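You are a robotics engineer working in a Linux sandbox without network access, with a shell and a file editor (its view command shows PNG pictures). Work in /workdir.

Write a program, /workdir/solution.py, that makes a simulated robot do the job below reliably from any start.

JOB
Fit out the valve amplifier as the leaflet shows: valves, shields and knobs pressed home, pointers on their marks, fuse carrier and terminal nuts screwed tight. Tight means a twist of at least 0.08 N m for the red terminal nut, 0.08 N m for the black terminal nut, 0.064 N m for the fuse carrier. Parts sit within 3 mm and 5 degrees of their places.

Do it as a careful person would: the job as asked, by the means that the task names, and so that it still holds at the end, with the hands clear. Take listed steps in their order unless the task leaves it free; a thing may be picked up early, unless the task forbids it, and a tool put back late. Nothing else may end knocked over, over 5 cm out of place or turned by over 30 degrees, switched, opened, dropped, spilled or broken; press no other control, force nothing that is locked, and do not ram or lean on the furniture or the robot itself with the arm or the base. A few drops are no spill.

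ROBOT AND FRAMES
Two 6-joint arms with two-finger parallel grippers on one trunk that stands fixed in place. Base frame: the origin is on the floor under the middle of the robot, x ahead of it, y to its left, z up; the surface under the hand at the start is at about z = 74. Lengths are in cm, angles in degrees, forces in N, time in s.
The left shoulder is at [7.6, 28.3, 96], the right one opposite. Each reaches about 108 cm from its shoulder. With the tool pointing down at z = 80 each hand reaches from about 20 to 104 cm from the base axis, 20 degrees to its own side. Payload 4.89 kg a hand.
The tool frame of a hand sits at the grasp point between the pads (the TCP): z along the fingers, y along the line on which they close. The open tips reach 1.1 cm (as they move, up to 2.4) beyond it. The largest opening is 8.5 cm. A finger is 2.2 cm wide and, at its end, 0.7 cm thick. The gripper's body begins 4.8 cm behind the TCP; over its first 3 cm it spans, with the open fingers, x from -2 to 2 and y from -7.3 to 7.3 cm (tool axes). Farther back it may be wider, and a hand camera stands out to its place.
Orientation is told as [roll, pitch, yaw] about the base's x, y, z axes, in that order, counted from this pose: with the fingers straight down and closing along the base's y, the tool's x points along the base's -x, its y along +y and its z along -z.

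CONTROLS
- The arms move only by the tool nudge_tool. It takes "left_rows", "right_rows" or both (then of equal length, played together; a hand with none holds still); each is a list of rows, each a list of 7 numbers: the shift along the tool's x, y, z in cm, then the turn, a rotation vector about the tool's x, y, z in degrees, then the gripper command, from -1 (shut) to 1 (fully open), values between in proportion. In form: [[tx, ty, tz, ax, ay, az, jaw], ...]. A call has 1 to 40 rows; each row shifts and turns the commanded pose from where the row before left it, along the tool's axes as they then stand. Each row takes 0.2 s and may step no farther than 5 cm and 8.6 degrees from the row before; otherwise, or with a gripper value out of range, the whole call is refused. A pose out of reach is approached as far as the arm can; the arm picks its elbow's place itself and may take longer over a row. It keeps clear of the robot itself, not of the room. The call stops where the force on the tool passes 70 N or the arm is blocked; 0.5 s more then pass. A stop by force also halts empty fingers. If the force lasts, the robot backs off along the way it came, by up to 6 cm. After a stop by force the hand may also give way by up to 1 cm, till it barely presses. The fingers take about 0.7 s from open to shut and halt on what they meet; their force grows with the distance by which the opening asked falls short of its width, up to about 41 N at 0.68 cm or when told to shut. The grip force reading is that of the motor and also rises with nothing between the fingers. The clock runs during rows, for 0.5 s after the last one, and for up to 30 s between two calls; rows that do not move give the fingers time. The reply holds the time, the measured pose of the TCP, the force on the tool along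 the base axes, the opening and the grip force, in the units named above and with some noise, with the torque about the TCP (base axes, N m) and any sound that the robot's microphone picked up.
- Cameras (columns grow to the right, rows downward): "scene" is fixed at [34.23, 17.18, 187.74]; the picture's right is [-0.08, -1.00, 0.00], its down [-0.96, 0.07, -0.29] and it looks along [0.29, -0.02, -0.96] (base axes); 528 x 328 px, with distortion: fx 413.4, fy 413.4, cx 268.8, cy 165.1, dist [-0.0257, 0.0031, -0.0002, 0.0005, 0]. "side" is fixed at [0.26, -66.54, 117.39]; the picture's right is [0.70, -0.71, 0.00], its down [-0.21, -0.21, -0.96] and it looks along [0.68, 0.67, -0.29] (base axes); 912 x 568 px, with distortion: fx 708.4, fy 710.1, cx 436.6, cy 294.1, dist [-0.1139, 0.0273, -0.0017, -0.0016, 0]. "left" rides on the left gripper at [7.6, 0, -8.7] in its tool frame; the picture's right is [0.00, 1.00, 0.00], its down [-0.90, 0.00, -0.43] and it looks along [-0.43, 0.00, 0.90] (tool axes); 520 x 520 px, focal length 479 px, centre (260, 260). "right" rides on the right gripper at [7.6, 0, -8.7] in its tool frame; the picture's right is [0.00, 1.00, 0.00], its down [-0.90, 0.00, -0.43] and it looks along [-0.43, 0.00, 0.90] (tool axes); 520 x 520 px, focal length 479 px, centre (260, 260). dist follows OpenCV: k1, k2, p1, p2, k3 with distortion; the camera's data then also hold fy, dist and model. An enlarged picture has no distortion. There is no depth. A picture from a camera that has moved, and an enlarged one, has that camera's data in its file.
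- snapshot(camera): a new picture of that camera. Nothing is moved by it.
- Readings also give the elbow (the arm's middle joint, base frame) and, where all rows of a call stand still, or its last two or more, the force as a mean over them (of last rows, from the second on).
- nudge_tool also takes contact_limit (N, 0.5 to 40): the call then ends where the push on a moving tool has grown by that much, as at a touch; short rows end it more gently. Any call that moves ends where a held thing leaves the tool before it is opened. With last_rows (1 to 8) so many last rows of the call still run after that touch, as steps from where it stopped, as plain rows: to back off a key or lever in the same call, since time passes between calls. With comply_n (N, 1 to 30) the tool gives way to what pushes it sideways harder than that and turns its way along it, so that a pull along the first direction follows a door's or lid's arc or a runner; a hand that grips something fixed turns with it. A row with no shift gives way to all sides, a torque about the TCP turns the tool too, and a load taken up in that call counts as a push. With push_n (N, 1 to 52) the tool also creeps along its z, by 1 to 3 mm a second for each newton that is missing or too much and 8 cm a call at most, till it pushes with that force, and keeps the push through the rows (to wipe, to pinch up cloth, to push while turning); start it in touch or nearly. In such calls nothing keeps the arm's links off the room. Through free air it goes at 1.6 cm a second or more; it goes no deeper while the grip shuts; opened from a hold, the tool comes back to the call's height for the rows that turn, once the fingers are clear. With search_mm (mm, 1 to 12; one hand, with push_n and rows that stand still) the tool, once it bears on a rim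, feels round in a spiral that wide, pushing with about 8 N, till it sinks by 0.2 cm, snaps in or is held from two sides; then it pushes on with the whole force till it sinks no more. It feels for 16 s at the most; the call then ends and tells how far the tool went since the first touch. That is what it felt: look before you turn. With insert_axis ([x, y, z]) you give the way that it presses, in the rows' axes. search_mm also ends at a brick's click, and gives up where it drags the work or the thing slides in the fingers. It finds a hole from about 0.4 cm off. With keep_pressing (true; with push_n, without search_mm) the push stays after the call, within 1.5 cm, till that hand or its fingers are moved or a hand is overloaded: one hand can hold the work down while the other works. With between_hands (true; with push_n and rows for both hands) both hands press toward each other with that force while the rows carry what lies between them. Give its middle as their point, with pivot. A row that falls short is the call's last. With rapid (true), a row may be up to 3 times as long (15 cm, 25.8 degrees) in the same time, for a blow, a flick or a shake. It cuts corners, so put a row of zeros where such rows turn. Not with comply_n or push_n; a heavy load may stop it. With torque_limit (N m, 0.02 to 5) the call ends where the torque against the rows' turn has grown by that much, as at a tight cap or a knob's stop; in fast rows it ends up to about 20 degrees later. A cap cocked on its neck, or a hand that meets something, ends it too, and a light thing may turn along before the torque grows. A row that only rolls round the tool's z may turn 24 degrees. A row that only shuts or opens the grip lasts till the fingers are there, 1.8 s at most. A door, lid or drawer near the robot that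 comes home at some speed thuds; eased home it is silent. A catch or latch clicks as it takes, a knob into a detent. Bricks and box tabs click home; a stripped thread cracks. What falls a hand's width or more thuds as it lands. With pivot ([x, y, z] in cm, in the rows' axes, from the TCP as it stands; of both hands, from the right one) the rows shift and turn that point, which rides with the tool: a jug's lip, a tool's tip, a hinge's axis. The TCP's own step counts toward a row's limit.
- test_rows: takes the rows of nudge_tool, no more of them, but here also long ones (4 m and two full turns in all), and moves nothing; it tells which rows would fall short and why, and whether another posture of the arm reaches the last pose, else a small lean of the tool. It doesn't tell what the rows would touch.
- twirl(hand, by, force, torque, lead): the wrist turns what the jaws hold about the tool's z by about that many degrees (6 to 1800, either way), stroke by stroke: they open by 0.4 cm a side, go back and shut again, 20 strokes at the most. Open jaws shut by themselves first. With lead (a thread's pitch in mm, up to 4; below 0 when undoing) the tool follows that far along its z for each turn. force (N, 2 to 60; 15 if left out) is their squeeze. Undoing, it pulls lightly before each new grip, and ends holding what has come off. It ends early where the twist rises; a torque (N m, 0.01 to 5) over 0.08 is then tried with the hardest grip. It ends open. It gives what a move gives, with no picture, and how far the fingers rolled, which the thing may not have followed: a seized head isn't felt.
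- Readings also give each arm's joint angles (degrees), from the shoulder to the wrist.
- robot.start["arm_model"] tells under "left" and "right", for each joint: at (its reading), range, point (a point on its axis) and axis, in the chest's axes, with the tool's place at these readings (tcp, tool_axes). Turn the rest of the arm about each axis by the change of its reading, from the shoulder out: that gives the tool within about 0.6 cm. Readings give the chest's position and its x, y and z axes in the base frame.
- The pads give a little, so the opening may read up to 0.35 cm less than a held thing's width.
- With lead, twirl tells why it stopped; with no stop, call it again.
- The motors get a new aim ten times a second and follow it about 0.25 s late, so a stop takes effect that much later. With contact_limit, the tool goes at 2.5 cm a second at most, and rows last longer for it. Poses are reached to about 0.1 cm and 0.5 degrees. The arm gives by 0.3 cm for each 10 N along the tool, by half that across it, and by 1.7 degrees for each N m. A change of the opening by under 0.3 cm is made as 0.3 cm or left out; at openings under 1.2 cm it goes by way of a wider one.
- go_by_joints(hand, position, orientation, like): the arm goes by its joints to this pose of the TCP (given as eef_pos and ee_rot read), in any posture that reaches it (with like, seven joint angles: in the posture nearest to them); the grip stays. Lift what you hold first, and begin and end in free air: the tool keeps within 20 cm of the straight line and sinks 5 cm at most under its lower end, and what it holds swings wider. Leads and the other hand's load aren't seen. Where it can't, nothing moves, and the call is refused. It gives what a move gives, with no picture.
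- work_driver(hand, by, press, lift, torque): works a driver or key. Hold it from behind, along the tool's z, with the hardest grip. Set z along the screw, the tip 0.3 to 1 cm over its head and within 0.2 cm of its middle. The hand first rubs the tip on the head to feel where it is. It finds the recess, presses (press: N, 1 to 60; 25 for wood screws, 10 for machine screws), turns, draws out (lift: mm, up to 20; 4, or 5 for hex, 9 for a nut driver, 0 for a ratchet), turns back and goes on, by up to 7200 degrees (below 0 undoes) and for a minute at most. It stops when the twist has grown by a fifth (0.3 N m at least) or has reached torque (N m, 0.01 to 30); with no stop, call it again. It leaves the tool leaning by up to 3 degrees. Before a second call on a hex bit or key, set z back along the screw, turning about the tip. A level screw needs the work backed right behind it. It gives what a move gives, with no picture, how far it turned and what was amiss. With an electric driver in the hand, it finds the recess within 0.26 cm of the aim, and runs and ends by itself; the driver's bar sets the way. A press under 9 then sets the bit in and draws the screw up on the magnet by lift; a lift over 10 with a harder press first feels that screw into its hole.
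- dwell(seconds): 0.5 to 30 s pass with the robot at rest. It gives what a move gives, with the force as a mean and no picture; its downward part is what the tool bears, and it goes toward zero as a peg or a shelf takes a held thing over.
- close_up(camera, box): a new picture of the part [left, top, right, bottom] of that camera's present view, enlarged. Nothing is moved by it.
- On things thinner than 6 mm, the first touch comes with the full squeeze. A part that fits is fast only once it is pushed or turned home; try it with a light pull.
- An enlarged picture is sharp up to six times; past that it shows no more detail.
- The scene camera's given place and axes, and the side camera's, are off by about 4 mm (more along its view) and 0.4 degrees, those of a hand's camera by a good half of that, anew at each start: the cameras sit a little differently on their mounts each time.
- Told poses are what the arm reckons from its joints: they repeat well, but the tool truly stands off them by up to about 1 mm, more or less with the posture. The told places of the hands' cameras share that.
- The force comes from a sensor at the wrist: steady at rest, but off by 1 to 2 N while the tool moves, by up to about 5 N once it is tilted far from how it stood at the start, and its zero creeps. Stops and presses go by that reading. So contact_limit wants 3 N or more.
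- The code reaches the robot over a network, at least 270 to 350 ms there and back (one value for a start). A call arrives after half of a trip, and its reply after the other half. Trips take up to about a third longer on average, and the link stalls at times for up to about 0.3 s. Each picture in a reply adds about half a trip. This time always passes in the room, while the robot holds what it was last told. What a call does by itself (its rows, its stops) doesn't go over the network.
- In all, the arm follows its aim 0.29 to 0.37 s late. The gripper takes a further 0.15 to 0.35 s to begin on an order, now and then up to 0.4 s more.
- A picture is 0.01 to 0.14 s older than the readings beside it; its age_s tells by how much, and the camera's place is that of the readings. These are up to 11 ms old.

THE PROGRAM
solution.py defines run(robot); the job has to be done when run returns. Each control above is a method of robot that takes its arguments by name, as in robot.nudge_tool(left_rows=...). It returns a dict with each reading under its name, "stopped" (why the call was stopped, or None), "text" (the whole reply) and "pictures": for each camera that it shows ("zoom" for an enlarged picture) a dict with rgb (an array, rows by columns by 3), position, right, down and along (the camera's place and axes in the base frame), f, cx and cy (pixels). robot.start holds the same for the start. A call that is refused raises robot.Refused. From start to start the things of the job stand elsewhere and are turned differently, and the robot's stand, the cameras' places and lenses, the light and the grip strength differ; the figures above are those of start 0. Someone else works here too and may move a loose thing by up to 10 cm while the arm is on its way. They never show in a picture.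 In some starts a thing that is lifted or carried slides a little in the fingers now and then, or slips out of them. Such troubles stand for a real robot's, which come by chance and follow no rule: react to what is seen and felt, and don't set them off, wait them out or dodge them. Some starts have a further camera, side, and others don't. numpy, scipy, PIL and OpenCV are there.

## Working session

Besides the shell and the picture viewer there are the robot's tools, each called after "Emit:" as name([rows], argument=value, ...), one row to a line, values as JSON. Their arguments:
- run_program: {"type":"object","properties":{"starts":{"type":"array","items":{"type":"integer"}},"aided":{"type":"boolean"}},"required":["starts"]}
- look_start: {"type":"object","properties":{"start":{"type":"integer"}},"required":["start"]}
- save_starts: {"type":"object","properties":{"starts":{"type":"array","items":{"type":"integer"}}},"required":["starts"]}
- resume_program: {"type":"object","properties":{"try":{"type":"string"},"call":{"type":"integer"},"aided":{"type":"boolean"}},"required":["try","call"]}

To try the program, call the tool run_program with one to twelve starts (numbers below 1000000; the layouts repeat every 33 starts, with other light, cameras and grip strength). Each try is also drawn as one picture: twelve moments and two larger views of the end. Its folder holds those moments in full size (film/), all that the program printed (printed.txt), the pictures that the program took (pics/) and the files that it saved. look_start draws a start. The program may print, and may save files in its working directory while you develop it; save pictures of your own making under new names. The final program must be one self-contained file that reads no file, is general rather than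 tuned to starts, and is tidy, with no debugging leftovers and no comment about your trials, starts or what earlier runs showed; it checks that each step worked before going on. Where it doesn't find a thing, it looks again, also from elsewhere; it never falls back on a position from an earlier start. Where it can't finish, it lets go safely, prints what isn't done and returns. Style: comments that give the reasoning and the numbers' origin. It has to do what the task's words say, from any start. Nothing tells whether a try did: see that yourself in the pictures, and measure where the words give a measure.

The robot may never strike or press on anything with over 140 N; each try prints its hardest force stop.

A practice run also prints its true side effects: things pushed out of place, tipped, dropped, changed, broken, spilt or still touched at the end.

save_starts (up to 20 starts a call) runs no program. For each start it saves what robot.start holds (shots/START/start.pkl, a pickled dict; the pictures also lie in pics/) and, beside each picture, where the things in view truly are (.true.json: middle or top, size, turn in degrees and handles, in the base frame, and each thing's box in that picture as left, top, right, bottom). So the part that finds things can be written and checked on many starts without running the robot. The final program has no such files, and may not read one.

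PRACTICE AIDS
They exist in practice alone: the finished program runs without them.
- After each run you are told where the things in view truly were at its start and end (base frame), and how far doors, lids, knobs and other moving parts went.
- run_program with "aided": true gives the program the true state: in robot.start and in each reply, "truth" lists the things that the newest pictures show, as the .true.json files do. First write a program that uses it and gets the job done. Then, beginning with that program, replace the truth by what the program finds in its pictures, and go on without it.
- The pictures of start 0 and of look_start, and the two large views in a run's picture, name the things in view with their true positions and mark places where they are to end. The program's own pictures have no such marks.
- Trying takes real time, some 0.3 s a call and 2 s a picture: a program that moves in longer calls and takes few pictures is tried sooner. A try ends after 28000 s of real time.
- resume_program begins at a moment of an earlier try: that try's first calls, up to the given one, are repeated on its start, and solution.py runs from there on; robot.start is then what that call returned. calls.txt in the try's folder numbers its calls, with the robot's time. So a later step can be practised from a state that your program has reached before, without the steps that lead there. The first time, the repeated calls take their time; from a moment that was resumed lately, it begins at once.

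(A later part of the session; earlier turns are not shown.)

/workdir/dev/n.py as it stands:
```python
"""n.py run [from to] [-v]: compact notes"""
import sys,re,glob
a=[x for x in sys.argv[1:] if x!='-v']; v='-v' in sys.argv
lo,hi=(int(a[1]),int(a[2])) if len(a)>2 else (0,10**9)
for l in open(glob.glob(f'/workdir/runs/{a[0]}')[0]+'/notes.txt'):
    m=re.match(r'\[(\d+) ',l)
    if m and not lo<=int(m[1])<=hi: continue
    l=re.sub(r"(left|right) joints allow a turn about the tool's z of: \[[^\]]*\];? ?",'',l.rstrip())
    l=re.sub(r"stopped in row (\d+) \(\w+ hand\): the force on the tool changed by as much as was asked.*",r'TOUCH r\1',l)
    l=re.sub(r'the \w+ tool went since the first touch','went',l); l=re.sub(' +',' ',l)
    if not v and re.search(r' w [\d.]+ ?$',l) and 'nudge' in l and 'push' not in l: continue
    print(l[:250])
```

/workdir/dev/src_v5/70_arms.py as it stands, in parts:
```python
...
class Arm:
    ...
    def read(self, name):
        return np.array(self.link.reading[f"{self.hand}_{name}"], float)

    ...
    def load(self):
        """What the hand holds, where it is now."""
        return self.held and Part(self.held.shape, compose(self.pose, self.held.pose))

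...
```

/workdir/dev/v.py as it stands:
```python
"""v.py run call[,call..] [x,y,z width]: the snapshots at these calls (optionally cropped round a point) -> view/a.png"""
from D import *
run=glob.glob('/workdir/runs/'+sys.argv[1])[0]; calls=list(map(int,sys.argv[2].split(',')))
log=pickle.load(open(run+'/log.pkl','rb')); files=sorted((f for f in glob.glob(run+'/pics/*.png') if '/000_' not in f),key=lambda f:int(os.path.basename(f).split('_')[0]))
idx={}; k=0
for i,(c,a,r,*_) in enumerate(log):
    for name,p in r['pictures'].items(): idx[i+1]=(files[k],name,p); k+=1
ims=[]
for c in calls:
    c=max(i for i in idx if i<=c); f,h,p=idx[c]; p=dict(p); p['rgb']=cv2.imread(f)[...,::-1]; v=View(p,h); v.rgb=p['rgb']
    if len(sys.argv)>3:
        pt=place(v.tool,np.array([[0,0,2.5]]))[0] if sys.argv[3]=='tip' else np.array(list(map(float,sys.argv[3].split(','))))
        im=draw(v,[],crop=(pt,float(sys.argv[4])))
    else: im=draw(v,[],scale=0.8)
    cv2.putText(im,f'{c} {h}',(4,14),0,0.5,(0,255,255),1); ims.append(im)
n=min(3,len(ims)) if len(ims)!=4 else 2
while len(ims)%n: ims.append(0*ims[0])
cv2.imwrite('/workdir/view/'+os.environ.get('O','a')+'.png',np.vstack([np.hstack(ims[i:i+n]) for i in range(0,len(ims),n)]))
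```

```bash
cd /workdir && grep -n "pop" runs/0{15,21,22}*/notes.txt | cut -c1-260; cd dev;  python v.py 023_start230 122,385,389 66.2,2.2,82 14; python - <<'E'
import pickle,glob,numpy as np
# all search pushes: final force, stops
for f in sorted(glob.glob('/workdir/runs/0*/log.pkl')):
    try: L=pickle.load(open(f,'rb'))
    except Exception as e: continue
    for k,(c,a,r,*_) in enumerate(L):
        if a.get('search_mm'):
            h='left' if 'left_rows' in a else 'right'
            prev=L[k-1][2] if h+'_eef_pos' in L[k-1][2] else None
            print(f.split('/')[-2],k+1,a['push_n'],'dz %.2f'%(r[h+'_eef_pos'][2]-prev[h+'_eef_pos'][2]) if prev else '', 'dt %.1f'%(r['t']-L[k-1][2]['t']), 'axis',np.round(a.get('insert_axis',[0,0,1]),2),'F',r[h+'_ft_force'],r.get('heard'),(r['stopped'] or '')[:70])
E
```

```text
runs/015_start34/notes.txt:264:[818 t2268]     . nudge l  [75.8   5.62 88.03] F [ 0.4 -0.2  0.4] w 2.49 heard: pop
runs/015_start34/notes.txt:296:[893 t2444]     . nudge l  [75.85  5.57 87.98] F [ 0.8 -1.   0.7] w 2.49 heard: pop
runs/015_start34/notes.txt:808:[1771 t5193]     . nudge l  [82.09  7.14 91.38] F [-4.1  0.6 30.4] w 2.79 heard: pop, pop; stops so far: 1, the hardest at 88 N
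runs/015_start34/notes.txt:865:[1824 t5348]     . nudge l  [82.16  7.14 90.98] F [-4.2  2.2 31. ] w 2.79 heard: pop; stops so far: 1, the hardest at 88 N
runs/015_start34/notes.txt:1001:[1989 t5768]     . nudge l  [88.14  9.04 91.37] F [-0.7 -1.4  2.2] w 8.52 heard: pop; stops so far: 1, the hardest at 88 N
runs/015_start51/notes.txt:189:[1075 t2885]     . nudge l  [51.82  0.5  82.12] F [ 0.1  0.3 -0.2] w 2.87 heard: pop
runs/021_start115/notes.txt:29:    self.fit(*self.to_do[0]); self.to_do.pop(0)
runs/022_start110/notes.txt:22:    self.fit(*self.to_do[0]); self.to_do.pop(0)
012_start0 132 7 dz -1.61 dt 20.0 axis [0.69 0.   0.73] F [-7.1, 3.0, -0.3] None 
012_start0 168 30 dz -1.14 dt 6.1 axis [-0.04 -0.    1.  ] F [-0.3, 0.1, 1.6] snap stopped in row 8 (left hand): it sank and bears again, or is held from
012_start0 196 30 dz -1.03 dt 8.6 axis [0.01 0.01 1.  ] F [0.1, -0.4, 0.8] snap stopped in row 8 (left hand): it sank and bears again, or is held from
012_start0 242 30 dz -1.00 dt 3.6 axis [-0.02  0.01  1.  ] F [0.9, 0.5, 0.8] snap stopped in row 8 (left hand): it sank and bears again, or is held from
012_start0 272 30 dz -0.69 dt 4.1 axis [-0.03  0.01  1.  ] F [-0.3, -0.3, 2.2] snap stopped in row 8 (left hand): it sank and bears again, or is held from
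012_start0 323 30 dz -0.63 dt 6.4 axis [-0.02  0.    1.  ] F [-2.6, 0.1, 1.7] snap stopped in row 8 (left hand): it sank and bears again, or is held from
012_start0 350 30 dz -0.95 dt 4.0 axis [ 0.48 -0.01  0.88] F [-2.2, 1.3, -2.2] snap stopped in row 8 (left hand): it sank and bears again, or is held from
012_start0 378 30 dz -1.04 dt 5.8 axis [0.85 0.01 0.52] F [-1.3, 1.1, -1.1] snap stopped in row 8 (right hand): it sank and bears again, or is held fro
012_start0 405 30 dz -0.86 dt 4.3 axis [ 0.87 -0.    0.5 ] F [0.4, 1.8, -3.8] snap stopped in row 8 (left hand): it sank and bears again, or is held from
012_start0 432 30 dz -1.13 dt 4.8 axis [ 0.86 -0.    0.5 ] F [0.4, 2.1, -0.7] snap stopped in row 8 (left hand): it sank and bears again, or is held from
012_start0 494 30 dz -1.08 dt 4.8 axis [ 0.74 -0.    0.67] F [-0.1, 1.2, 0.4] snap stopped in row 8 (left hand): it sank and bears again, or is held from
012_start0 523 30 dz -1.01 dt 4.0 axis [-0.01  0.01  1.  ] F [-0.9, -0.3, 2.1] snap stopped in row 8 (right hand): it sank and bears again, or is held fro
012_start0 569 30 dz -1.07 dt 4.3 axis [0.87 0.01 0.48] F [1.0, 2.7, -0.4] snap stopped in row 8 (right hand): it sank and bears again, or is held fro
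012_start12 158 30 dz -1.13 dt 4.8 axis [-0.01  0.01  1.  ] F [-3.1, 1.1, 4.7] snap stopped in row 8 (right hand): it sank and bears again, or is held fro
012_start12 188 30 dz -0.98 dt 8.2 axis [-0.03  0.01  1.  ] F [-0.8, -1.7, 3.9] snap stopped in row 8 (right hand): it sank and bears again, or is held fro
012_start12 213 30 dz -0.15 dt 7.3 axis [0.01 0.   1.  ] F [-3.0, 0.4, 1.3] snap stopped in row 8 (left hand): it sank and bears again, or is held from
012_start12 271 30 dz -0.61 dt 6.7 axis [-0.02  0.    1.  ] F [0.8, 0.7, 2.9] snap stopped in row 8 (left hand): it sank and bears again, or is held from
012_start12 298 30 dz -0.73 dt 4.4 axis [-0.01  0.01  1.  ] F [-2.0, 0.8, 3.2] snap stopped in row 8 (right hand): it sank and bears again, or is held fro
012_start12 329 30 dz -0.92 dt 5.6 axis [0.49 0.01 0.87] F [-3.3, 0.3, 1.7] snap stopped in row 8 (right hand): it sank and bears again, or is held fro
012_start12 373 30 dz -0.08 dt 17.7 axis [0.49 0.   0.87] F [-4.4, 5.2, 9.6] None 
012_start12 414 30 dz -1.25 dt 5.0 axis [ 0.86 -0.01  0.52] F [0.8, 1.6, 2.1] snap stopped in row 8 (left hand): it sank and bears again, or is held from
012_start12 464 30 dz -1.26 dt 5.6 axis [0.88 0.01 0.48] F [1.1, 1.4, 2.4] snap stopped in row 8 (left hand): it sank and bears again, or is held from
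012_start12 495 30 dz -1.01 dt 4.8 axis [0.26 0.01 0.97] F [0.3, 0.7, 1.8] snap stopped in row 8 (left hand): it sank and bears again, or is held from
012_start12 541 30 dz -0.88 dt 4.3 axis [0.48 0.01 0.88] F [0.8, 2.4, 3.7] snap stopped in row 8 (left hand): it sank and bears again, or is held from
012_start12 569 30 dz -0.90 dt 4.2 axis [0.88 0.   0.48] F [2.2, 0.4, 2.5] snap stopped in row 8 (right hand): it sank and bears again, or is held fro
012_start2 166 30 dz 0.00 dt 6.5 axis [-0.   -0.01  1.  ] F [-0.9, -0.1, 2.8] None stopped in row 8 (right hand): it sank and bears again, or is held fro
012_start2 210 30 dz -1.07 dt 4.6 axis [ 0.02 -0.01  1.  ] F [-4.2, 0.7, 5.5] snap stopped in row 8 (right hand): it sank and bears again, or is held fro
012_start2 231 30 dz -1.05 dt 8.9 axis [-0.03  0.    1.  ] F [-4.1, 0.0, 4.2] snap stopped in row 8 (right hand): it sank and bears again, or is held fro
012_start2 262 30 dz -0.74 dt 8.8 axis [-0.03  0.01  1.  ] F [-2.4, 1.7, 3.6] snap stopped in row 8 (left hand): it sank and bears again, or is held from
012_start2 290 30 dz -0.74 dt 10.5 axis [-0.03 -0.    1.  ] F [-3.3, -0.2, 4.1] snap stopped in row 8 (right hand): it sank and bears again, or is held fro
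012_start2 334 30 dz -0.78 dt 5.0 axis [0.5  0.   0.86] F [-3.0, 2.0, 6.0] None stopped in row 8 (left hand): it sank and bears again, or is held from
012_start2 378 30 dz -1.13 dt 7.5 axis [0.87 0.01 0.5 ] F [-4.6, -2.9, 1.2] snap stopped in row 8 (right hand): it sank and bears again, or is held fro
012_start2 409 30 dz -0.90 dt 4.4 axis [-0.    0.01  1.  ] F [-2.9, 1.9, 2.1] snap stopped in row 8 (left hand): it sank and bears again, or is held from
012_start2 457 30 dz -1.05 dt 4.5 axis [ 0.01 -0.01  1.  ] F [-1.4, 2.6, 2.8] snap stopped in row 8 (left hand): it sank and bears again, or is held from
012_start2 485 30 dz -1.03 dt 4.9 axis [ 0.49 -0.01  0.87] F [-4.8, -1.9, 2.6] snap stopped in row 8 (right hand): it sank and bears again, or is held fro
012_start2 513 30 dz -1.09 dt 4.6 axis [0.87 0.   0.49] F [-4.1, -1.3, 2.8] snap stopped in row 8 (right hand): it sank and bears again, or is held fro
012_start2 539 30 dz -1.02 dt 4.9 axis [0.51 0.01 0.86] F [-5.5, -1.2, 4.8] snap stopped in row 8 (right hand): it sank and bears again, or is held fro
012_start23 97 7 dz -0.46 dt 5.4 axis [0.25 0.   0.97] F [0.5, -0.1, 0.6] None stopped in row 8 (left hand): it sank and bears again, or is held from
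012_start23 195 30 dz -0.11 dt 6.3 axis [ 0.01 -0.01  1.  ] F [-1.7, 0.8, 1.1] snap stopped in row 8 (left hand): it sank and bears again, or is held from
012_start23 239 30 dz -1.02 dt 4.0 axis [0. 0. 1.] F [-4.5, 0.9, 3.1] snap stopped in row 8 (left hand): it sank and bears again, or is held from
012_start23 265 30 dz -1.08 dt 4.1 axis [ 0.01 -0.    1.  ] F [-1.0, -0.7, 2.3] snap stopped in row 8 (left hand): it sank and bears again, or is held from
012_start23 295 30 dz -0.76 dt 6.7 axis [-0.02  0.01  1.  ] F [-5.7, 1.3, 4.1] snap stopped in row 8 (left hand): it sank and bears again, or is held from
012_start23 323 30 dz -0.64 dt 8.4 axis [-0.04  0.01  1.  ] F [-1.6, -0.6, 1.6] snap stopped in row 8 (right hand): it sank and bears again, or is held fro
012_start23 350 30 dz -0.81 dt 5.2 axis [0.5  0.   0.87] F [-3.7, 0.7, 1.7] None stopped in row 8 (left hand): it sank and bears again, or is held from
012_start23 400 30 dz -0.97 dt 5.5 axis [0.87 0.   0.48] F [1.3, 4.7, 0.8] snap stopped in row 8 (right hand): it sank and bears again, or is held fro
012_start23 446 30 dz -1.07 dt 3.8 axis [ 0.71 -0.01  0.7 ] F [-2.5, 0.6, -1.1] snap stopped in row 8 (left hand): it sank and bears again, or is held from
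012_start23 495 30 dz -1.02 dt 4.4 axis [0.01 0.   1.  ] F [-5.4, 0.2, 2.6] snap stopped in row 8 (left hand): it sank and bears again, or is held from
012_start23 524 30 dz -0.96 dt 4.4 axis [ 0.73 -0.01  0.68] F [-7.2, -0.5, 1.0] snap stopped in row 8 (left hand): it sank and bears again, or is held from
012_start23 552 30 dz -1.11 dt 4.5 axis [0.71 0.   0.7 ] F [-2.2, -0.2, 2.1] snap stopped in row 8 (right hand): it sank and bears again, or is held fro
012_start23 581 30 dz -1.02 dt 3.9 axis [ 0.87 -0.01  0.49] F [-3.0, 1.1, 2.8] snap stopped in row 8 (right hand): it sank and bears again, or is held fro
014_start3 54 30 dz -1.12 dt 4.8 axis [ 0.03 -0.    1.  ] F [-0.9, 1.0, 2.0] snap stopped in row 8 (right hand): it sank and bears again, or is held fro
014_start3 87 30 dz -1.05 dt 3.5 axis [-0. -0.  1.] F [0.2, 1.0, 2.2] snap stopped in row 8 (left hand): it sank and bears again, or is held from
014_start9 55 30 dz -1.01 dt 3.5 axis [0.02 0.   1.  ] F [0.3, -0.2, 1.6] snap stopped in row 8 (left hand): it sank and bears again, or is held from
014_start9 89 30 dz -0.96 dt 6.1 axis [0.01 0.   1.  ] F [0.0, -0.9, 1.3] snap stopped in row 8 (left hand): it sank and bears again, or is held from
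015_start34 56 7 dz -1.38 dt 10.2 axis [0.77 0.01 0.63] F [-2.5, -0.9, 0.4] None stopped in row 8 (right hand): it sank and bears again, or is held fro
015_start34 87 7 dz -1.41 dt 9.9 axis [0.78 0.01 0.63] F [-2.0, -0.6, 0.4] None stopped in row 8 (right hand): it sank and bears again, or is held fro
015_start34 118 7 dz -1.41 dt 8.0 axis [0.78 0.01 0.63] F [-2.4, -0.7, 0.5] None stopped in row 8 (right hand): it sank and bears again, or is held fro
015_start34 149 7 dz -1.44 dt 10.2 axis [0.78 0.   0.63] F [-1.8, -0.6, 0.0] None stopped in row 8 (right hand): it sank and bears again, or is held fro
015_start34 180 7 dz -1.45 dt 10.4 axis [0.78 0.   0.62] F [-2.5, -0.2, 0.0] None stopped in row 8 (right hand): it sank and bears again, or is held fro
015_start34 211 7 dz -1.44 dt 10.3 axis [0.78 0.01 0.63] F [-2.1, -0.8, 0.0] None stopped in row 8 (right hand): it sank and bears again, or is held fro
015_start34 242 7 dz -0.46 dt 8.5 axis [0.77 0.   0.63] F [-1.6, -1.0, 0.3] None stopped in row 8 (right hand): it sank and bears again, or is held fro
015_start34 287 7 dz -0.78 dt 4.8 axis [0.26 0.   0.97] F [-0.4, -0.5, 0.9] None stopped in row 8 (right hand): it sank and bears again, or is held fro
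015_start34 350 7 dz -1.61 dt 13.9 axis [ 0.86 -0.    0.5 ] F [13.7, -6.3, 13.7] None 
015_start34 675 30 dz -0.93 dt 8.1 axis [0. 0. 1.] F [-4.4, -1.2, 2.7] snap stopped in row 8 (right hand): it sank and bears again, or is held fro
015_start34 693 30 dz -1.22 dt 6.7 axis [-0.  0.  1.] F [-4.7, 0.1, 4.1] snap stopped in row 8 (left hand): it sank and bears again, or is held from
015_start34 716 30 dz -0.01 dt 17.6 axis [ 0.01 -0.    1.  ] F [3.3, -0.1, 7.4] None 
015_start34 720 30 dz 0.00 dt 17.5 axis [0. 0. 1.] F [3.1, 0.5, 7.4] None 
015_start34 758 30 dz -1.08 dt 11.4 axis [0. 0. 1.] F [0.8, -0.9, 2.8] None stopped in row 8 (left hand): it sank and bears again, or is held from
015_start34 785 30 dz -1.20 dt 6.0 axis [0.01 0.   1.  ] F [-0.4, -0.2, 1.5] snap stopped in row 8 (left hand): it sank and bears again, or is held from
015_start34 823 30 dz -1.10 dt 6.2 axis [ 0.01 -0.    1.  ] F [-2.1, 0.6, 5.2] None stopped in row 8 (left hand): it sank and bears again, or is held from
015_start34 863 30 dz -0.69 dt 11.3 axis [-0. -0.  1.] F [-0.3, -1.2, 3.6] None stopped in row 8 (left hand): it sank and bears again, or is held from
015_start34 898 30 dz -1.18 dt 6.9 axis [0. 0. 1.] F [-3.6, 0.5, 4.3] snap stopped in row 8 (left hand): it sank and bears again, or is held from
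015_start34 920 30 dz -0.03 dt 17.5 axis [-0.02 -0.    1.  ] F [0.7, 1.4, 8.8] None 
015_start34 926 30 dz 0.00 dt 17.5 axis [-0.03  0.02  1.  ] F [-1.8, -0.3, 9.8] None 
015_start34 930 30 dz 0.00 dt 17.5 axis [-0.05  0.02  1.  ] F [-1.9, -0.4, 9.4] None 
015_start34 947 30 dz -0.71 dt 11.6 axis [-0.03  0.    1.  ] F [-2.7, -2.8, 2.8] snap stopped in row 8 (right hand): it sank and bears again, or is held fro
015_start34 992 30 dz 0.01 dt 17.6 axis [0.5  0.   0.87] F [1.9, 1.0, 6.7] None 
015_start34 1015 30 dz -0.98 dt 13.1 axis [ 0.88 -0.    0.47] F [2.1, 2.4, 3.8] None stopped in row 8 (left hand): it sank and bears again, or is held from
015_start34 1250 30 dz -1.26 dt 10.2 axis [0.7  0.   0.71] F [-1.3, -4.7, 11.7] None 
015_start34 1256 30 dz -1.19 dt 3.4 axis [ 0.7  -0.    0.71] F [-4.0, -3.3, 4.8] None stopped in row 8 (left hand): it sank and bears again, or is held from
015_start34 1260 30 dz -1.12 dt 9.1 axis [ 0.71 -0.01  0.71] F [-1.1, -5.3, 10.1] None 
015_start34 1283 30 dz -1.22 dt 8.8 axis [0.71 0.   0.7 ] F [-1.4, -5.1, 10.1] None 
015_start34 1289 30 dz -1.19 dt 3.3 axis [0.71 0.   0.71] F [-2.9, -2.7, 5.4] None stopped in row 8 (left hand): it sank and bears again, or is held from
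015_start34 1293 30 dz -1.07 dt 3.2 axis [0.7  0.01 0.71] F [-4.8, -2.8, 4.4] None stopped in row 8 (left hand): it sank and bears again, or is held from
015_start34 1316 30 dz -0.04 dt 17.6 axis [0.71 0.   0.7 ] F [-1.7, -1.9, 10.0] None 
015_start34 1320 30 dz -0.01 dt 14.7 axis [ 0.71 -0.    0.71] F [-0.5, -4.1, 8.6] None 
015_start34 1324 30 dz 0.00 dt 6.3 axis [0.71 0.   0.7 ] F [-1.4, -4.6, 11.3] None 
015_start34 1347 30 dz -0.02 dt 10.4 axis [ 0.71 -0.    0.7 ] F [-2.0, -4.1, 10.6] None 
015_start34 1353 30 dz -0.02 dt 6.1 axis [0.71 0.   0.71] F [-0.6, -5.5, 10.8] None 
015_start34 1359 30 dz -0.01 dt 6.6 axis [ 0.71 -0.    0.71] F [-1.9, -5.2, 10.3] None 
015_start34 1382 30 dz -0.03 dt 8.7 axis [ 0.7  -0.    0.71] F [0.0, -4.6, 8.2] None 
015_start34 1388 30 dz 0.01 dt 9.1 axis [0.7  0.01 0.71] F [-1.2, -4.9, 10.6] None 
015_start34 1392 30 dz -0.03 dt 13.6 axis [0.7  0.   0.71] F [0.7, -4.2, 9.3] None 
015_start34 1415 30 dz -0.01 dt 10.2 axis [ 0.71 -0.    0.71] F [-1.5, -4.7, 8.9] None 
015_start34 1419 30 dz 0.00 dt 8.8 axis [ 0.71 -0.01  0.71] F [0.3, -4.8, 11.9] None 
015_start34 1425 30 dz -0.02 dt 6.3 axis [ 0.71 -0.01  0.71] F [-2.2, -5.2, 10.7] None 
015_start34 1448 30 dz 0.00 dt 10.2 axis [ 0.71 -0.    0.7 ] F [-0.8, -5.0, 9.6] None 
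015_start34 1454 30 dz -0.42 dt 14.2 axis [0.71 0.   0.7 ] F [-1.7, -4.8, 10.2] None 
015_start34 1460 30 dz -0.01 dt 6.6 axis [ 0.71 -0.01  0.7 ] F [-2.3, -4.8, 11.6] None 
015_start34 1481 30 dz 0.00 dt 17.6 axis [ 0.72 -0.    0.69] F [2.5, 0.1, 8.7] None 
015_start34 1485 30 dz -0.02 dt 17.6 axis [ 0.72 -0.01  0.69] F [1.9, 2.8, 8.3] None 
015_start34 1491 30 dz -0.01 dt 17.7 axis [ 0.72 -0.    0.69] F [0.8, 0.5, 8.6] None 
015_start34 1512 30 dz -0.01 dt 17.5 axis [0.51 0.   0.86] F [1.3, -0.5, 8.7] None 
015_start34 1516 30 dz 0.02 dt 13.0 axis [ 0.5  -0.    0.87] F [1.1, -0.9, 9.3] None 
015_start34 1520 30 dz -0.01 dt 17.6 axis [0.5  0.01 0.87] F [0.0, 1.6, 9.1] None 
015_start34 1541 30 dz 0.01 dt 13.9 axis [0.48 0.   0.88] F [2.0, -0.4, 8.6] None 
015_start34 1547 30 dz -0.02 dt 17.5 axis [0.48 0.01 0.88] F [0.9, 1.3, 6.5] None 
015_start34 1551 30 dz -0.01 dt 17.5 axis [0.47 0.01 0.88] F [0.9, 1.1, 6.2] None 
< truncated lines 117-208 >
... [-0.02 -0.01  1.  ] F [-0.3, 0.3, 3.7] snap stopped in row 8 (left hand): it sank and bears again, or is held from
015_start43 280 30 dz -0.78 dt 7.6 axis [-0.    0.02  1.  ] F [0.1, 0.5, 2.4] snap stopped in row 8 (left hand): it sank and bears again, or is held from
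015_start43 302 30 dz -0.84 dt 5.4 axis [ 0.85 -0.    0.52] F [-5.4, 3.5, 1.1] None stopped in row 8 (left hand): it sank and bears again, or is held from
015_start43 330 30 dz -1.02 dt 5.0 axis [0.86 0.   0.52] F [-4.2, 1.0, -3.2] snap stopped in row 8 (left hand): it sank and bears again, or is held from
015_start43 348 30 dz -1.12 dt 4.4 axis [0.7  0.   0.71] F [-1.4, 1.4, 1.0] snap stopped in row 8 (left hand): it sank and bears again, or is held from
015_start43 403 30 dz -0.86 dt 4.3 axis [0.87 0.   0.48] F [-5.3, 0.5, 0.7] snap stopped in row 8 (left hand): it sank and bears again, or is held from
015_start43 423 30 dz -0.87 dt 4.1 axis [ 0.71 -0.    0.7 ] F [-4.6, -0.1, 0.6] snap stopped in row 8 (left hand): it sank and bears again, or is held from
015_start43 442 30 dz -0.87 dt 4.1 axis [0.74 0.   0.68] F [0.7, 0.2, 4.9] snap stopped in row 8 (right hand): it sank and bears again, or is held fro
015_start43 460 30 dz -1.05 dt 4.4 axis [ 0.51 -0.01  0.86] F [-0.3, -0.6, 3.2] snap stopped in row 8 (right hand): it sank and bears again, or is held fro
015_start48 127 30 dz -1.06 dt 4.7 axis [-0.01  0.    1.  ] F [0.2, -0.1, 1.4] snap stopped in row 8 (right hand): it sank and bears again, or is held fro
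015_start48 145 30 dz -0.14 dt 8.4 axis [ 0.01 -0.    1.  ] F [-1.0, 1.4, 3.3] snap stopped in row 8 (left hand): it sank and bears again, or is held from
015_start48 164 30 dz -0.15 dt 7.0 axis [-0.01  0.    1.  ] F [0.6, 0.1, 3.5] snap stopped in row 8 (left hand): it sank and bears again, or is held from
015_start48 182 30 dz -0.76 dt 4.3 axis [-0.01  0.02  1.  ] F [-1.6, 1.0, 4.9] snap stopped in row 8 (left hand): it sank and bears again, or is held from
015_start48 201 30 dz -0.61 dt 8.2 axis [-0.01  0.01  1.  ] F [-1.5, -2.1, 5.7] snap stopped in row 8 (right hand): it sank and bears again, or is held fro
015_start48 220 30 dz -0.03 dt 17.6 axis [0.49 0.   0.87] F [7.2, -1.3, 7.3] None 
015_start48 246 30 dz -0.08 dt 17.7 axis [0.49 0.   0.87] F [-9.8, 5.7, 9.0] None 
015_start48 274 30 dz -0.86 dt 4.3 axis [0.01 0.01 1.  ] F [-2.7, 0.2, 2.9] snap stopped in row 8 (left hand): it sank and bears again, or is held from
015_start48 306 30 dz -1.01 dt 4.9 axis [0.71 0.   0.71] F [-0.8, -1.8, 1.9] snap stopped in row 8 (left hand): it sank and bears again, or is held from
015_start48 325 30 dz -0.31 dt 17.6 axis [0.87 0.   0.49] F [-0.9, -6.0, 10.6] None 
015_start48 358 30 dz -0.75 dt 8.1 axis [0.83 0.01 0.55] F [0.6, -3.5, 3.7] None stopped in row 8 (right hand): it sank and bears again, or is held fro
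015_start48 446 30 dz -0.99 dt 4.5 axis [0.73 0.   0.68] F [2.8, -2.7, 2.9] snap stopped in row 8 (right hand): it sank and bears again, or is held fro
015_start49 128 30 dz 0.01 dt 6.5 axis [ 0. -0.  1.] F [1.1, 0.3, 1.6] None stopped in row 8 (right hand): it sank and bears again, or is held fro
015_start49 155 30 dz 0.02 dt 6.3 axis [ 0. -0.  1.] F [0.6, 0.0, 2.6] None stopped in row 8 (right hand): it sank and bears again, or is held fro
015_start49 181 30 dz -1.00 dt 9.1 axis [0.02 0.   1.  ] F [0.1, -0.2, 2.1] snap stopped in row 8 (left hand): it sank and bears again, or is held from
015_start49 199 30 dz -0.61 dt 9.4 axis [-0.02  0.01  1.  ] F [-2.8, 1.1, 5.5] snap stopped in row 8 (left hand): it sank and bears again, or is held from
015_start49 218 30 dz -0.82 dt 4.3 axis [-0.03  0.01  1.  ] F [-1.9, -0.5, 3.4] snap stopped in row 8 (right hand): it sank and bears again, or is held fro
015_start49 236 30 dz -0.95 dt 6.1 axis [ 0.49 -0.    0.87] F [-0.1, 1.1, 3.7] snap stopped in row 8 (left hand): it sank and bears again, or is held from
015_start49 269 30 dz 0.00 dt 17.4 axis [ 0.87 -0.01  0.49] F [0.6, 0.3, 7.6] None 
015_start49 296 30 dz -0.90 dt 4.6 axis [0.86 0.   0.51] F [0.8, 2.4, 2.6] snap stopped in row 8 (left hand): it sank and bears again, or is held from
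015_start49 315 30 dz -1.02 dt 4.1 axis [ 0.74 -0.    0.68] F [-2.9, 1.3, 1.0] snap stopped in row 8 (left hand): it sank and bears again, or is held from
015_start49 347 30 dz -0.89 dt 4.2 axis [0.72 0.   0.7 ] F [-1.9, 0.3, -0.7] snap stopped in row 8 (left hand): it sank and bears again, or is held from
015_start49 366 30 dz -1.10 dt 4.5 axis [0.88 0.01 0.48] F [-0.4, -4.2, 0.1] snap stopped in row 8 (right hand): it sank and bears again, or is held fro
015_start49 386 30 dz -1.07 dt 4.5 axis [ 0.87 -0.    0.49] F [-1.6, -4.6, -0.3] snap stopped in row 8 (right hand): it sank and bears again, or is held fro
015_start51 121 30 dz -0.12 dt 6.4 axis [-0. -0.  1.] F [0.0, -0.8, 1.2] snap stopped in row 8 (left hand): it sank and bears again, or is held from
015_start51 141 30 dz -1.03 dt 4.4 axis [-0.   -0.01  1.  ] F [1.7, 0.5, 0.7] snap stopped in row 8 (left hand): it sank and bears again, or is held from
015_start51 160 30 dz -0.13 dt 7.5 axis [ 0. -0.  1.] F [-0.1, -0.1, 1.8] snap stopped in row 8 (left hand): it sank and bears again, or is held from
015_start51 193 30 dz -0.80 dt 4.2 axis [ 0.68 -0.    0.73] F [-3.6, 1.9, 0.2] snap stopped in row 8 (left hand): it sank and bears again, or is held from
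015_start51 212 30 dz -0.80 dt 8.9 axis [-0.03 -0.01  1.  ] F [-3.2, -1.1, 4.5] snap stopped in row 8 (right hand): it sank and bears again, or is held fro
015_start51 230 30 dz -0.21 dt 10.2 axis [0.49 0.   0.87] F [-0.3, 0.3, 1.9] snap stopped in row 8 (left hand): it sank and bears again, or is held from
015_start51 248 30 dz -0.20 dt 8.0 axis [ 0.85 -0.    0.52] F [-3.0, 0.9, 3.9] snap stopped in row 8 (right hand): it sank and bears again, or is held fro
015_start51 282 30 dz -0.77 dt 7.1 axis [ 0.73 -0.02  0.68] F [0.7, 1.6, 4.5] None stopped in row 8 (left hand): it sank and bears again, or is held from
015_start51 1094 30 dz -0.90 dt 4.2 axis [ 0.01 -0.01  1.  ] F [-1.5, 0.4, 1.3] snap stopped in row 8 (left hand): it sank and bears again, or is held from
015_start51 1112 30 dz -1.05 dt 10.3 axis [0.72 0.   0.69] F [-1.1, 0.3, 1.5] snap stopped in row 8 (left hand): it sank and bears again, or is held from
015_start51 1131 30 dz -0.92 dt 9.5 axis [ 0.73 -0.    0.68] F [-2.0, 1.8, 3.7] snap stopped in row 8 (right hand): it sank and bears again, or is held fro
015_start51 1149 30 dz -0.91 dt 4.1 axis [ 0.87 -0.01  0.5 ] F [-0.4, 3.0, 3.7] snap stopped in row 8 (right hand): it sank and bears again, or is held fro
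015_start52 120 30 dz -1.01 dt 8.2 axis [0.01 0.   1.  ] F [-5.4, -0.7, 4.8] snap stopped in row 8 (right hand): it sank and bears again, or is held fro
015_start52 138 30 dz 0.02 dt 6.0 axis [-0.  0.  1.] F [0.4, 0.8, 2.9] None stopped in row 8 (left hand): it sank and bears again, or is held from
015_start52 165 30 dz -0.15 dt 6.9 axis [ 0. -0.  1.] F [1.5, 0.1, -0.8] snap stopped in row 8 (left hand): it sank and bears again, or is held from
015_start52 183 30 dz -0.80 dt 3.6 axis [-0.    0.01  1.  ] F [-3.1, 1.4, 4.7] snap stopped in row 8 (left hand): it sank and bears again, or is held from
015_start52 202 30 dz -0.67 dt 7.4 axis [-0.03 -0.01  1.  ] F [0.0, -0.1, 2.4] snap stopped in row 8 (right hand): it sank and bears again, or is held fro
015_start52 221 30 dz -0.96 dt 5.4 axis [0.87 0.   0.49] F [2.5, 0.8, 4.6] snap stopped in row 8 (left hand): it sank and bears again, or is held from
015_start52 240 30 dz -0.06 dt 16.0 axis [0.86 0.01 0.5 ] F [0.3, 3.1, 0.1] None stopped in row 8 (right hand): it sank and bears again, or is held fro
015_start52 267 30 dz -0.92 dt 4.2 axis [ 0.71 -0.    0.7 ] F [-0.4, 0.1, 2.5] snap stopped in row 8 (left hand): it sank and bears again, or is held from
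015_start52 285 30 dz -0.89 dt 4.1 axis [0.72 0.   0.7 ] F [-0.3, 1.4, 1.7] snap stopped in row 8 (left hand): it sank and bears again, or is held from
015_start52 304 30 dz -0.45 dt 17.6 axis [ 0.72 -0.    0.69] F [7.4, -4.5, 7.6] None 
015_start52 331 30 dz -0.59 dt 3.6 axis [ 0.85 -0.01  0.53] F [4.7, -0.4, 7.4] None stopped in row 8 (right hand): it sank and bears again, or is held fro
015_start52 372 30 dz -0.29 dt 17.8 axis [ 0.72 -0.    0.69] F [3.2, -9.1, 6.7] None 
015_start64 122 30 dz -1.23 dt 7.3 axis [ 0.02 -0.    1.  ] F [-2.9, 0.3, 4.1] snap stopped in row 8 (right hand): it sank and bears again, or is held fro
015_start64 140 30 dz -0.15 dt 7.9 axis [-0. -0.  1.] F [-1.3, 3.1, 1.0] snap stopped in row 8 (left hand): it sank and bears again, or is held from
015_start64 159 30 dz -0.85 dt 7.2 axis [-0.  0.  1.] F [0.2, 1.3, 2.3] None stopped in row 8 (left hand): it sank and bears again, or is held from
015_start64 187 30 dz -0.79 dt 7.7 axis [-0.01  0.    1.  ] F [-2.8, 3.6, 4.0] snap stopped in row 8 (left hand): it sank and bears again, or is held from
015_start64 206 30 dz -0.63 dt 6.6 axis [-0.01  0.01  1.  ] F [-3.5, 0.2, 4.2] snap stopped in row 8 (right hand): it sank and bears again, or is held fro
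015_start64 228 30 dz -0.05 dt 17.7 axis [ 0.49 -0.01  0.87] F [-4.6, 2.6, 10.0] None 
015_start64 255 30 dz -1.57 dt 6.6 axis [0.87 0.   0.49] F [-1.9, 1.2, 0.2] snap stopped in row 8 (right hand): it sank and bears again, or is held fro
015_start64 274 30 dz -0.65 dt 7.0 axis [0.86 0.01 0.51] F [-0.9, 0.1, 4.9] None stopped in row 8 (left hand): it sank and bears again, or is held from
015_start64 381 30 dz -0.93 dt 4.4 axis [0.85 0.01 0.53] F [0.4, 0.6, 4.3] snap stopped in row 8 (left hand): it sank and bears again, or is held from
015_start64 413 30 dz -0.89 dt 4.3 axis [ 0.71 -0.    0.7 ] F [-1.6, 2.8, 3.3] snap stopped in row 8 (left hand): it sank and bears again, or is held from
015_start64 433 30 dz -1.01 dt 5.1 axis [ 0.72 -0.    0.69] F [2.1, 0.3, 3.4] snap stopped in row 8 (left hand): it sank and bears again, or is held from
015_start64 452 30 dz -0.90 dt 4.5 axis [0.88 0.01 0.48] F [-3.1, 3.1, 0.7] snap stopped in row 8 (right hand): it sank and bears again, or is held fro
015_start64 485 30 dz -1.06 dt 4.1 axis [ 0.72 -0.01  0.69] F [-1.4, 2.1, 2.9] snap stopped in row 8 (right hand): it sank and bears again, or is held fro
017_start84 214 7 dz -1.06 dt 5.7 axis [-0.01 -0.    1.  ] F [-0.9, -0.6, 0.4] None stopped in row 8 (left hand): it sank and bears again, or is held from
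018_start100 308 30 dz -0.98 dt 5.9 axis [ 0.49 -0.01  0.87] F [2.0, 0.3, 4.2] snap stopped in row 8 (left hand): it sank and bears again, or is held from
018_start103 96 7 dz -0.84 dt 18.5 axis [ 0.77 -0.    0.64] F [3.8, -3.0, 3.3] None 
018_start103 284 30 dz -0.90 dt 5.7 axis [0.85 0.02 0.52] F [-0.4, 0.5, 2.5] None stopped in row 8 (right hand): it sank and bears again, or is held fro
018_start103 312 30 dz -0.98 dt 4.6 axis [0.86 0.   0.5 ] F [2.9, 0.8, 2.0] snap stopped in row 8 (right hand): it sank and bears again, or is held fro
018_start106 256 30 dz -0.97 dt 5.1 axis [0.86 0.   0.51] F [-0.6, -3.2, 2.1] snap stopped in row 8 (left hand): it sank and bears again, or is held from
018_start106 292 30 dz -0.96 dt 6.2 axis [0.49 0.01 0.87] F [-2.0, 0.9, 3.7] snap stopped in row 8 (right hand): it sank and bears again, or is held fro
018_start110 238 30 dz -1.04 dt 4.8 axis [ 0.87 -0.02  0.5 ] F [-1.5, -0.9, 5.0] snap stopped in row 8 (left hand): it sank and bears again, or is held from
018_start110 262 30 dz -0.80 dt 18.1 axis [ 0.86 -0.    0.51] F [6.3, 12.6, 8.7] None 
018_start112 282 30 dz -1.30 dt 5.7 axis [0.87 0.02 0.49] F [-2.8, 1.0, 6.0] None stopped in row 8 (right hand): it sank and bears again, or is held fro
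018_start115 364 30 dz -0.98 dt 3.6 axis [ 0.86 -0.01  0.51] F [0.3, 1.7, -1.6] snap stopped in row 8 (left hand): it sank and bears again, or is held from
018_start117 255 30 dz -0.79 dt 5.3 axis [0.5  0.   0.87] F [0.1, 0.4, 2.6] None stopped in row 8 (left hand): it sank and bears again, or is held from
018_start117 284 30 dz -1.02 dt 5.8 axis [ 0.87 -0.01  0.49] F [2.0, 2.1, 4.1] snap stopped in row 8 (right hand): it sank and bears again, or is held fro
018_start118 307 30 dz -1.06 dt 5.8 axis [ 0.87 -0.    0.5 ] F [-1.1, 1.6, 0.1] snap stopped in row 8 (right hand): it sank and bears again, or is held fro
018_start126 272 30 dz -0.80 dt 6.0 axis [ 0.49 -0.01  0.87] F [-0.4, 2.3, 4.0] None stopped in row 8 (left hand): it sank and bears again, or is held from
018_start126 315 30 dz -0.93 dt 4.5 axis [0.5  0.01 0.86] F [-4.3, -2.1, 2.1] snap stopped in row 8 (right hand): it sank and bears again, or is held fro
018_start129 285 30 dz -0.83 dt 5.5 axis [ 0.86 -0.    0.52] F [-1.2, 1.3, 0.0] None stopped in row 8 (right hand): it sank and bears again, or is held fro
018_start130 245 30 dz -0.83 dt 4.7 axis [0.86 0.01 0.51] F [0.4, -0.6, 4.2] None stopped in row 8 (left hand): it sank and bears again, or is held from
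023_start206 245 30 dz -0.94 dt 3.6 axis [ 0.49 -0.    0.87] F [-1.4, 0.7, 0.6] snap stopped in row 8 (left hand): it sank and bears again, or is held from
023_start212 271 30 dz -0.99 dt 4.3 axis [ 0.86 -0.01  0.5 ] F [-3.4, -0.6, 5.2] snap stopped in row 8 (right hand): it sank and bears again, or is held fro
023_start214 260 30 dz -0.79 dt 4.8 axis [ 0.5  -0.    0.87] F [-1.4, 0.2, 2.8] None stopped in row 8 (left hand): it sank and bears again, or is held from
023_start218 243 30 dz -0.85 dt 6.0 axis [ 0.86 -0.    0.52] F [1.1, -0.5, 3.7] None stopped in row 8 (left hand): it sank and bears again, or is held from
023_start219 252 30 dz -1.00 dt 4.0 axis [ 0.87 -0.    0.49] F [-1.2, 1.7, 1.0] snap stopped in row 8 (left hand): it sank and bears again, or is held from
023_start219 274 30 dz -1.03 dt 4.6 axis [0.86 0.   0.51] F [3.2, 2.1, -0.6] snap stopped in row 8 (right hand): it sank and bears again, or is held fro
023_start220 276 30 dz -2.27 dt 7.7 axis [0.86 0.   0.51] F [-0.6, -4.5, 10.5] None stopped in row 8 (left hand): it sank and bears again, or is held from
023_start220 310 30 dz -1.97 dt 4.6 axis [0.87 0.   0.49] F [-1.7, -4.4, -14.7] snap stopped in row 8 (right hand): the force on the tool passed its limit 
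023_start222 271 30 dz -0.84 dt 6.4 axis [ 0.86 -0.01  0.51] F [-0.9, -2.0, 3.4] None stopped in row 8 (left hand): it sank and bears again, or is held from
023_start224 258 30 dz -0.82 dt 5.4 axis [0.88 0.   0.48] F [-2.9, -1.2, 1.9] None stopped in row 8 (left hand): it sank and bears again, or is held from
023_start224 289 30 dz -0.95 dt 18.3 axis [ 0.87 -0.01  0.49] F [-1.2, 1.9, 8.7] None 
023_start226 253 30 dz -1.01 dt 6.2 axis [ 0.85 -0.    0.52] F [1.0, -0.2, 2.8] snap stopped in row 8 (left hand): it sank and bears again, or is held from
023_start227 237 30 dz -0.99 dt 4.2 axis [ 0.87 -0.    0.5 ] F [0.6, -3.7, 2.6] snap stopped in row 8 (left hand): it sank and bears again, or is held from
023_start230 258 30 dz -0.92 dt 5.6 axis [0.7  0.   0.71] F [-3.6, 5.8, -0.5] snap stopped in row 8 (left hand): it sank and bears again, or is held from
```

View /workdir/view/a.png

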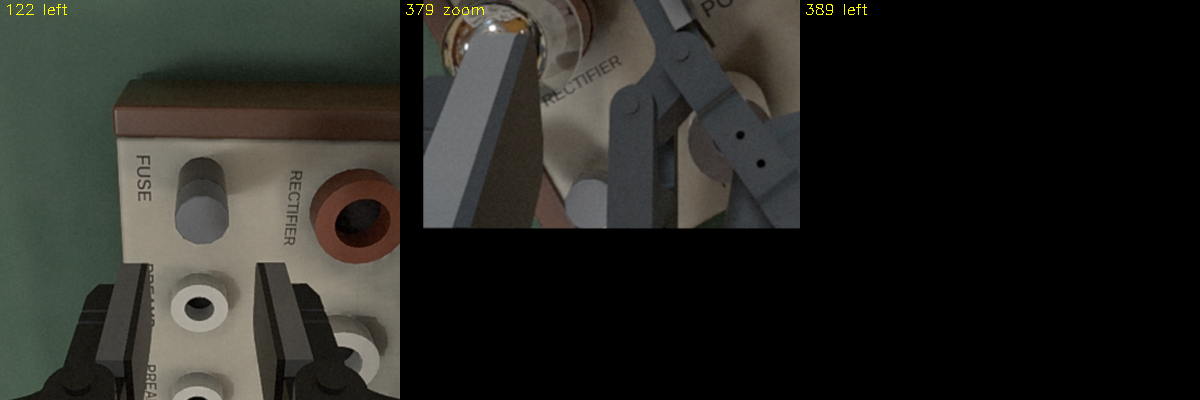

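```bash
cd /workdir && python - <<'E'
import pickle,glob,numpy as np,re,collections
S=collections.defaultdict(list)
for d in sorted(glob.glob('/workdir/runs/018*')+glob.glob('/workdir/runs/023*')):
    L=pickle.load(open(d+'/log.pkl','rb'))
    marks=[(int(m[1]),m[2]) for m in re.finditer(r'\[(\d+) t\d+\] == \d+ (.*) ->',open(d+'/notes.txt').read())]
    for k,(c,a,r,*_) in enumerate(L):
        if a.get('push_n')==30:
            h='left' if 'left_rows' in a else 'right'
            name=[n for i,n in marks if i<=k][-1]
            prev=L[k-1][2]
            S[name,bool(a.get('search_mm'))].append((prev[h+'_eef_pos'][2]-r[h+'_eef_pos'][2],r[h+'_ft_force'][2],'snap' in str(r.get('heard')),d[-3:],k+1,a['insert_axis'][0],r[h+'_grasp_force']))
for key,v in S.items():
    dz=np.array([a[0] for a in v]); F=np.array([a[1] for a in v])
    print(key,len(v),'snap',sum(a[2] for a in v),'dz pct',np.percentile(dz,[0,50,90,100]).round(2),'F',np.percentile(F,[0,10,50,100]).round(1))
    for a in sorted(v,key=lambda a:-a[0])[:4]: print('     %.2f F %.1f snap %s %s call %d ax %.2f grip %.0f'%a)
E
python dev/n.py 015_start51 1070 1076 -v | cut -c1-200; python dev/n.py 023_start220 272 292 | cut -c1-200
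```

```text
('pointer knob', False) 72 snap 70 dz pct [0.08 0.23 1.21 1.32] F [26.5 27.6 28.7 31. ]
     1.32 F 28.5 snap True 206 call 134 ax 0.01 grip 44
     1.32 F 27.6 snap True 112 call 167 ax 0.00 grip 38
     1.25 F 27.4 snap True 106 call 173 ax 0.02 grip 50
     1.24 F 28.7 snap True 130 call 154 ax 0.01 grip 50
('small valve', False) 48 snap 48 dz pct [0.57 0.74 0.81 0.83] F [28.5 28.8 29.8 31.6]
     0.83 F 29.4 snap True 112 call 211 ax 0.00 grip 38
     0.83 F 31.6 snap True 220 call 229 ax -0.00 grip 46
     0.82 F 29.6 snap True 214 call 213 ax -0.01 grip 42
     0.82 F 30.2 snap True 218 call 196 ax -0.00 grip 38
('valve shield', True) 30 snap 17 dz pct [0.79 0.96 1.08 2.27] F [-14.7  -0.5   2.7  10.5]
     2.27 F 10.5 snap False 220 call 276 ax 0.86 grip 45
     1.97 F -14.7 snap True 220 call 310 ax 0.87 grip 45
     1.30 F 6.0 snap False 112 call 282 ax 0.87 grip 38
     1.06 F 0.1 snap True 118 call 307 ax 0.87 grip 38
('valve shield', False) 18 snap 13 dz pct [0.07 0.19 0.36 1.3 ] F [27.7 28.4 29.3 30.4]
     1.30 F 28.1 snap False 100 call 331 ax 0.85 grip 40
     0.39 F 29.0 snap True 130 call 275 ax 0.87 grip 51
     0.35 F 29.3 snap True 222 call 302 ax 0.87 grip 42
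     0.24 F 29.3 snap True 112 call 257 ax 0.87 grip 38
('rectifier valve', False) 24 snap 21 dz pct [0.58 0.89 1.01 1.07] F [27.9 28.2 29.2 30.4]
     1.07 F 30.1 snap True 220 call 365 ax 0.71 grip 46
     1.03 F 28.3 snap True 117 call 325 ax 0.70 grip 42
     1.02 F 29.5 snap True 126 call 337 ax 0.86 grip 41
     0.97 F 29.9 snap True 218 call 307 ax 0.65 grip 38
('power valve', False) 98 snap 91 dz pct [0.31 0.9  1.04 1.07] F [27.2 28.3 29.3 31.4]
     1.07 F 28.6 snap True 214 call 405 ax 0.87 grip 41
     1.07 F 29.9 snap True 103 call 457 ax 0.87 grip 47
     1.07 F 28.6 snap True 212 call 396 ax 0.87 grip 39
     1.06 F 29.5 snap True 215 call 444 ax 0.87 grip 41
[1071 t2870] confirm [-0.05 -0.01 -0.01] 0.6 merit 0.57
[1072 t2875] . nudge l [91.61 32.75 77.78] F [ 0.3 -0.3 0.4] w 4.03
[1073 t2876] take w 2.87 off -0.04 0.00
[1075 t2885] . nudge l [51.82 0.5 82.12] F [ 0.1 0.3 -0.2] w 2.87 heard: pop
[1076 t2889] . nudge l [51.8 0.6 77.87] F [0.5 0.3 0.6] w 2.87
[274 t1126] side 92 apart
[274 t1126] in_hand(2) foot [3.13 0.02 4.36] d [-0.09 0.02 0.13] turn [-0. -1.1 0. ] edges [0.81, 0.91]
[275 t1132] . nudge l [69.19 6.18 85.77] F [-0.4 -3.1 6.2] w 2.75 TOUCH r26
[276 t1140] . nudge l {'push_n': 30} [69.34 6.32 83.5 ] F [-0.6 -4.5 10.5] w 2.72 went: [0.18, 0.14, -2.23]; stopped in row 8 (left hand): it sank and bears again, or is held from two sides; the comma
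[279 t1144] on_seat(1) [0.08 0.02 0.06] tilt [-1.8 -0.4] yaw -0.1 edges 0.74 bare 0.11
[286 t1168] . nudge r {'push_n': 24.5} [71.21 6.76 88.55] F [-1.5 -0.9 23.9] w 0.0
[287 t1170] . nudge r {'push_n': 49} [71.16 6.8 88.44] F [-7.1 -4.2 49.9] w 0.0 heard: snap
[290 t1174] on_seat(1) [-0. -0.01 -0.06] tilt [-0.1 0. ] yaw -0.0 edges 0.66 bare 0.31
[290 t1174] == 9 valve shield -> right preamp socket
```

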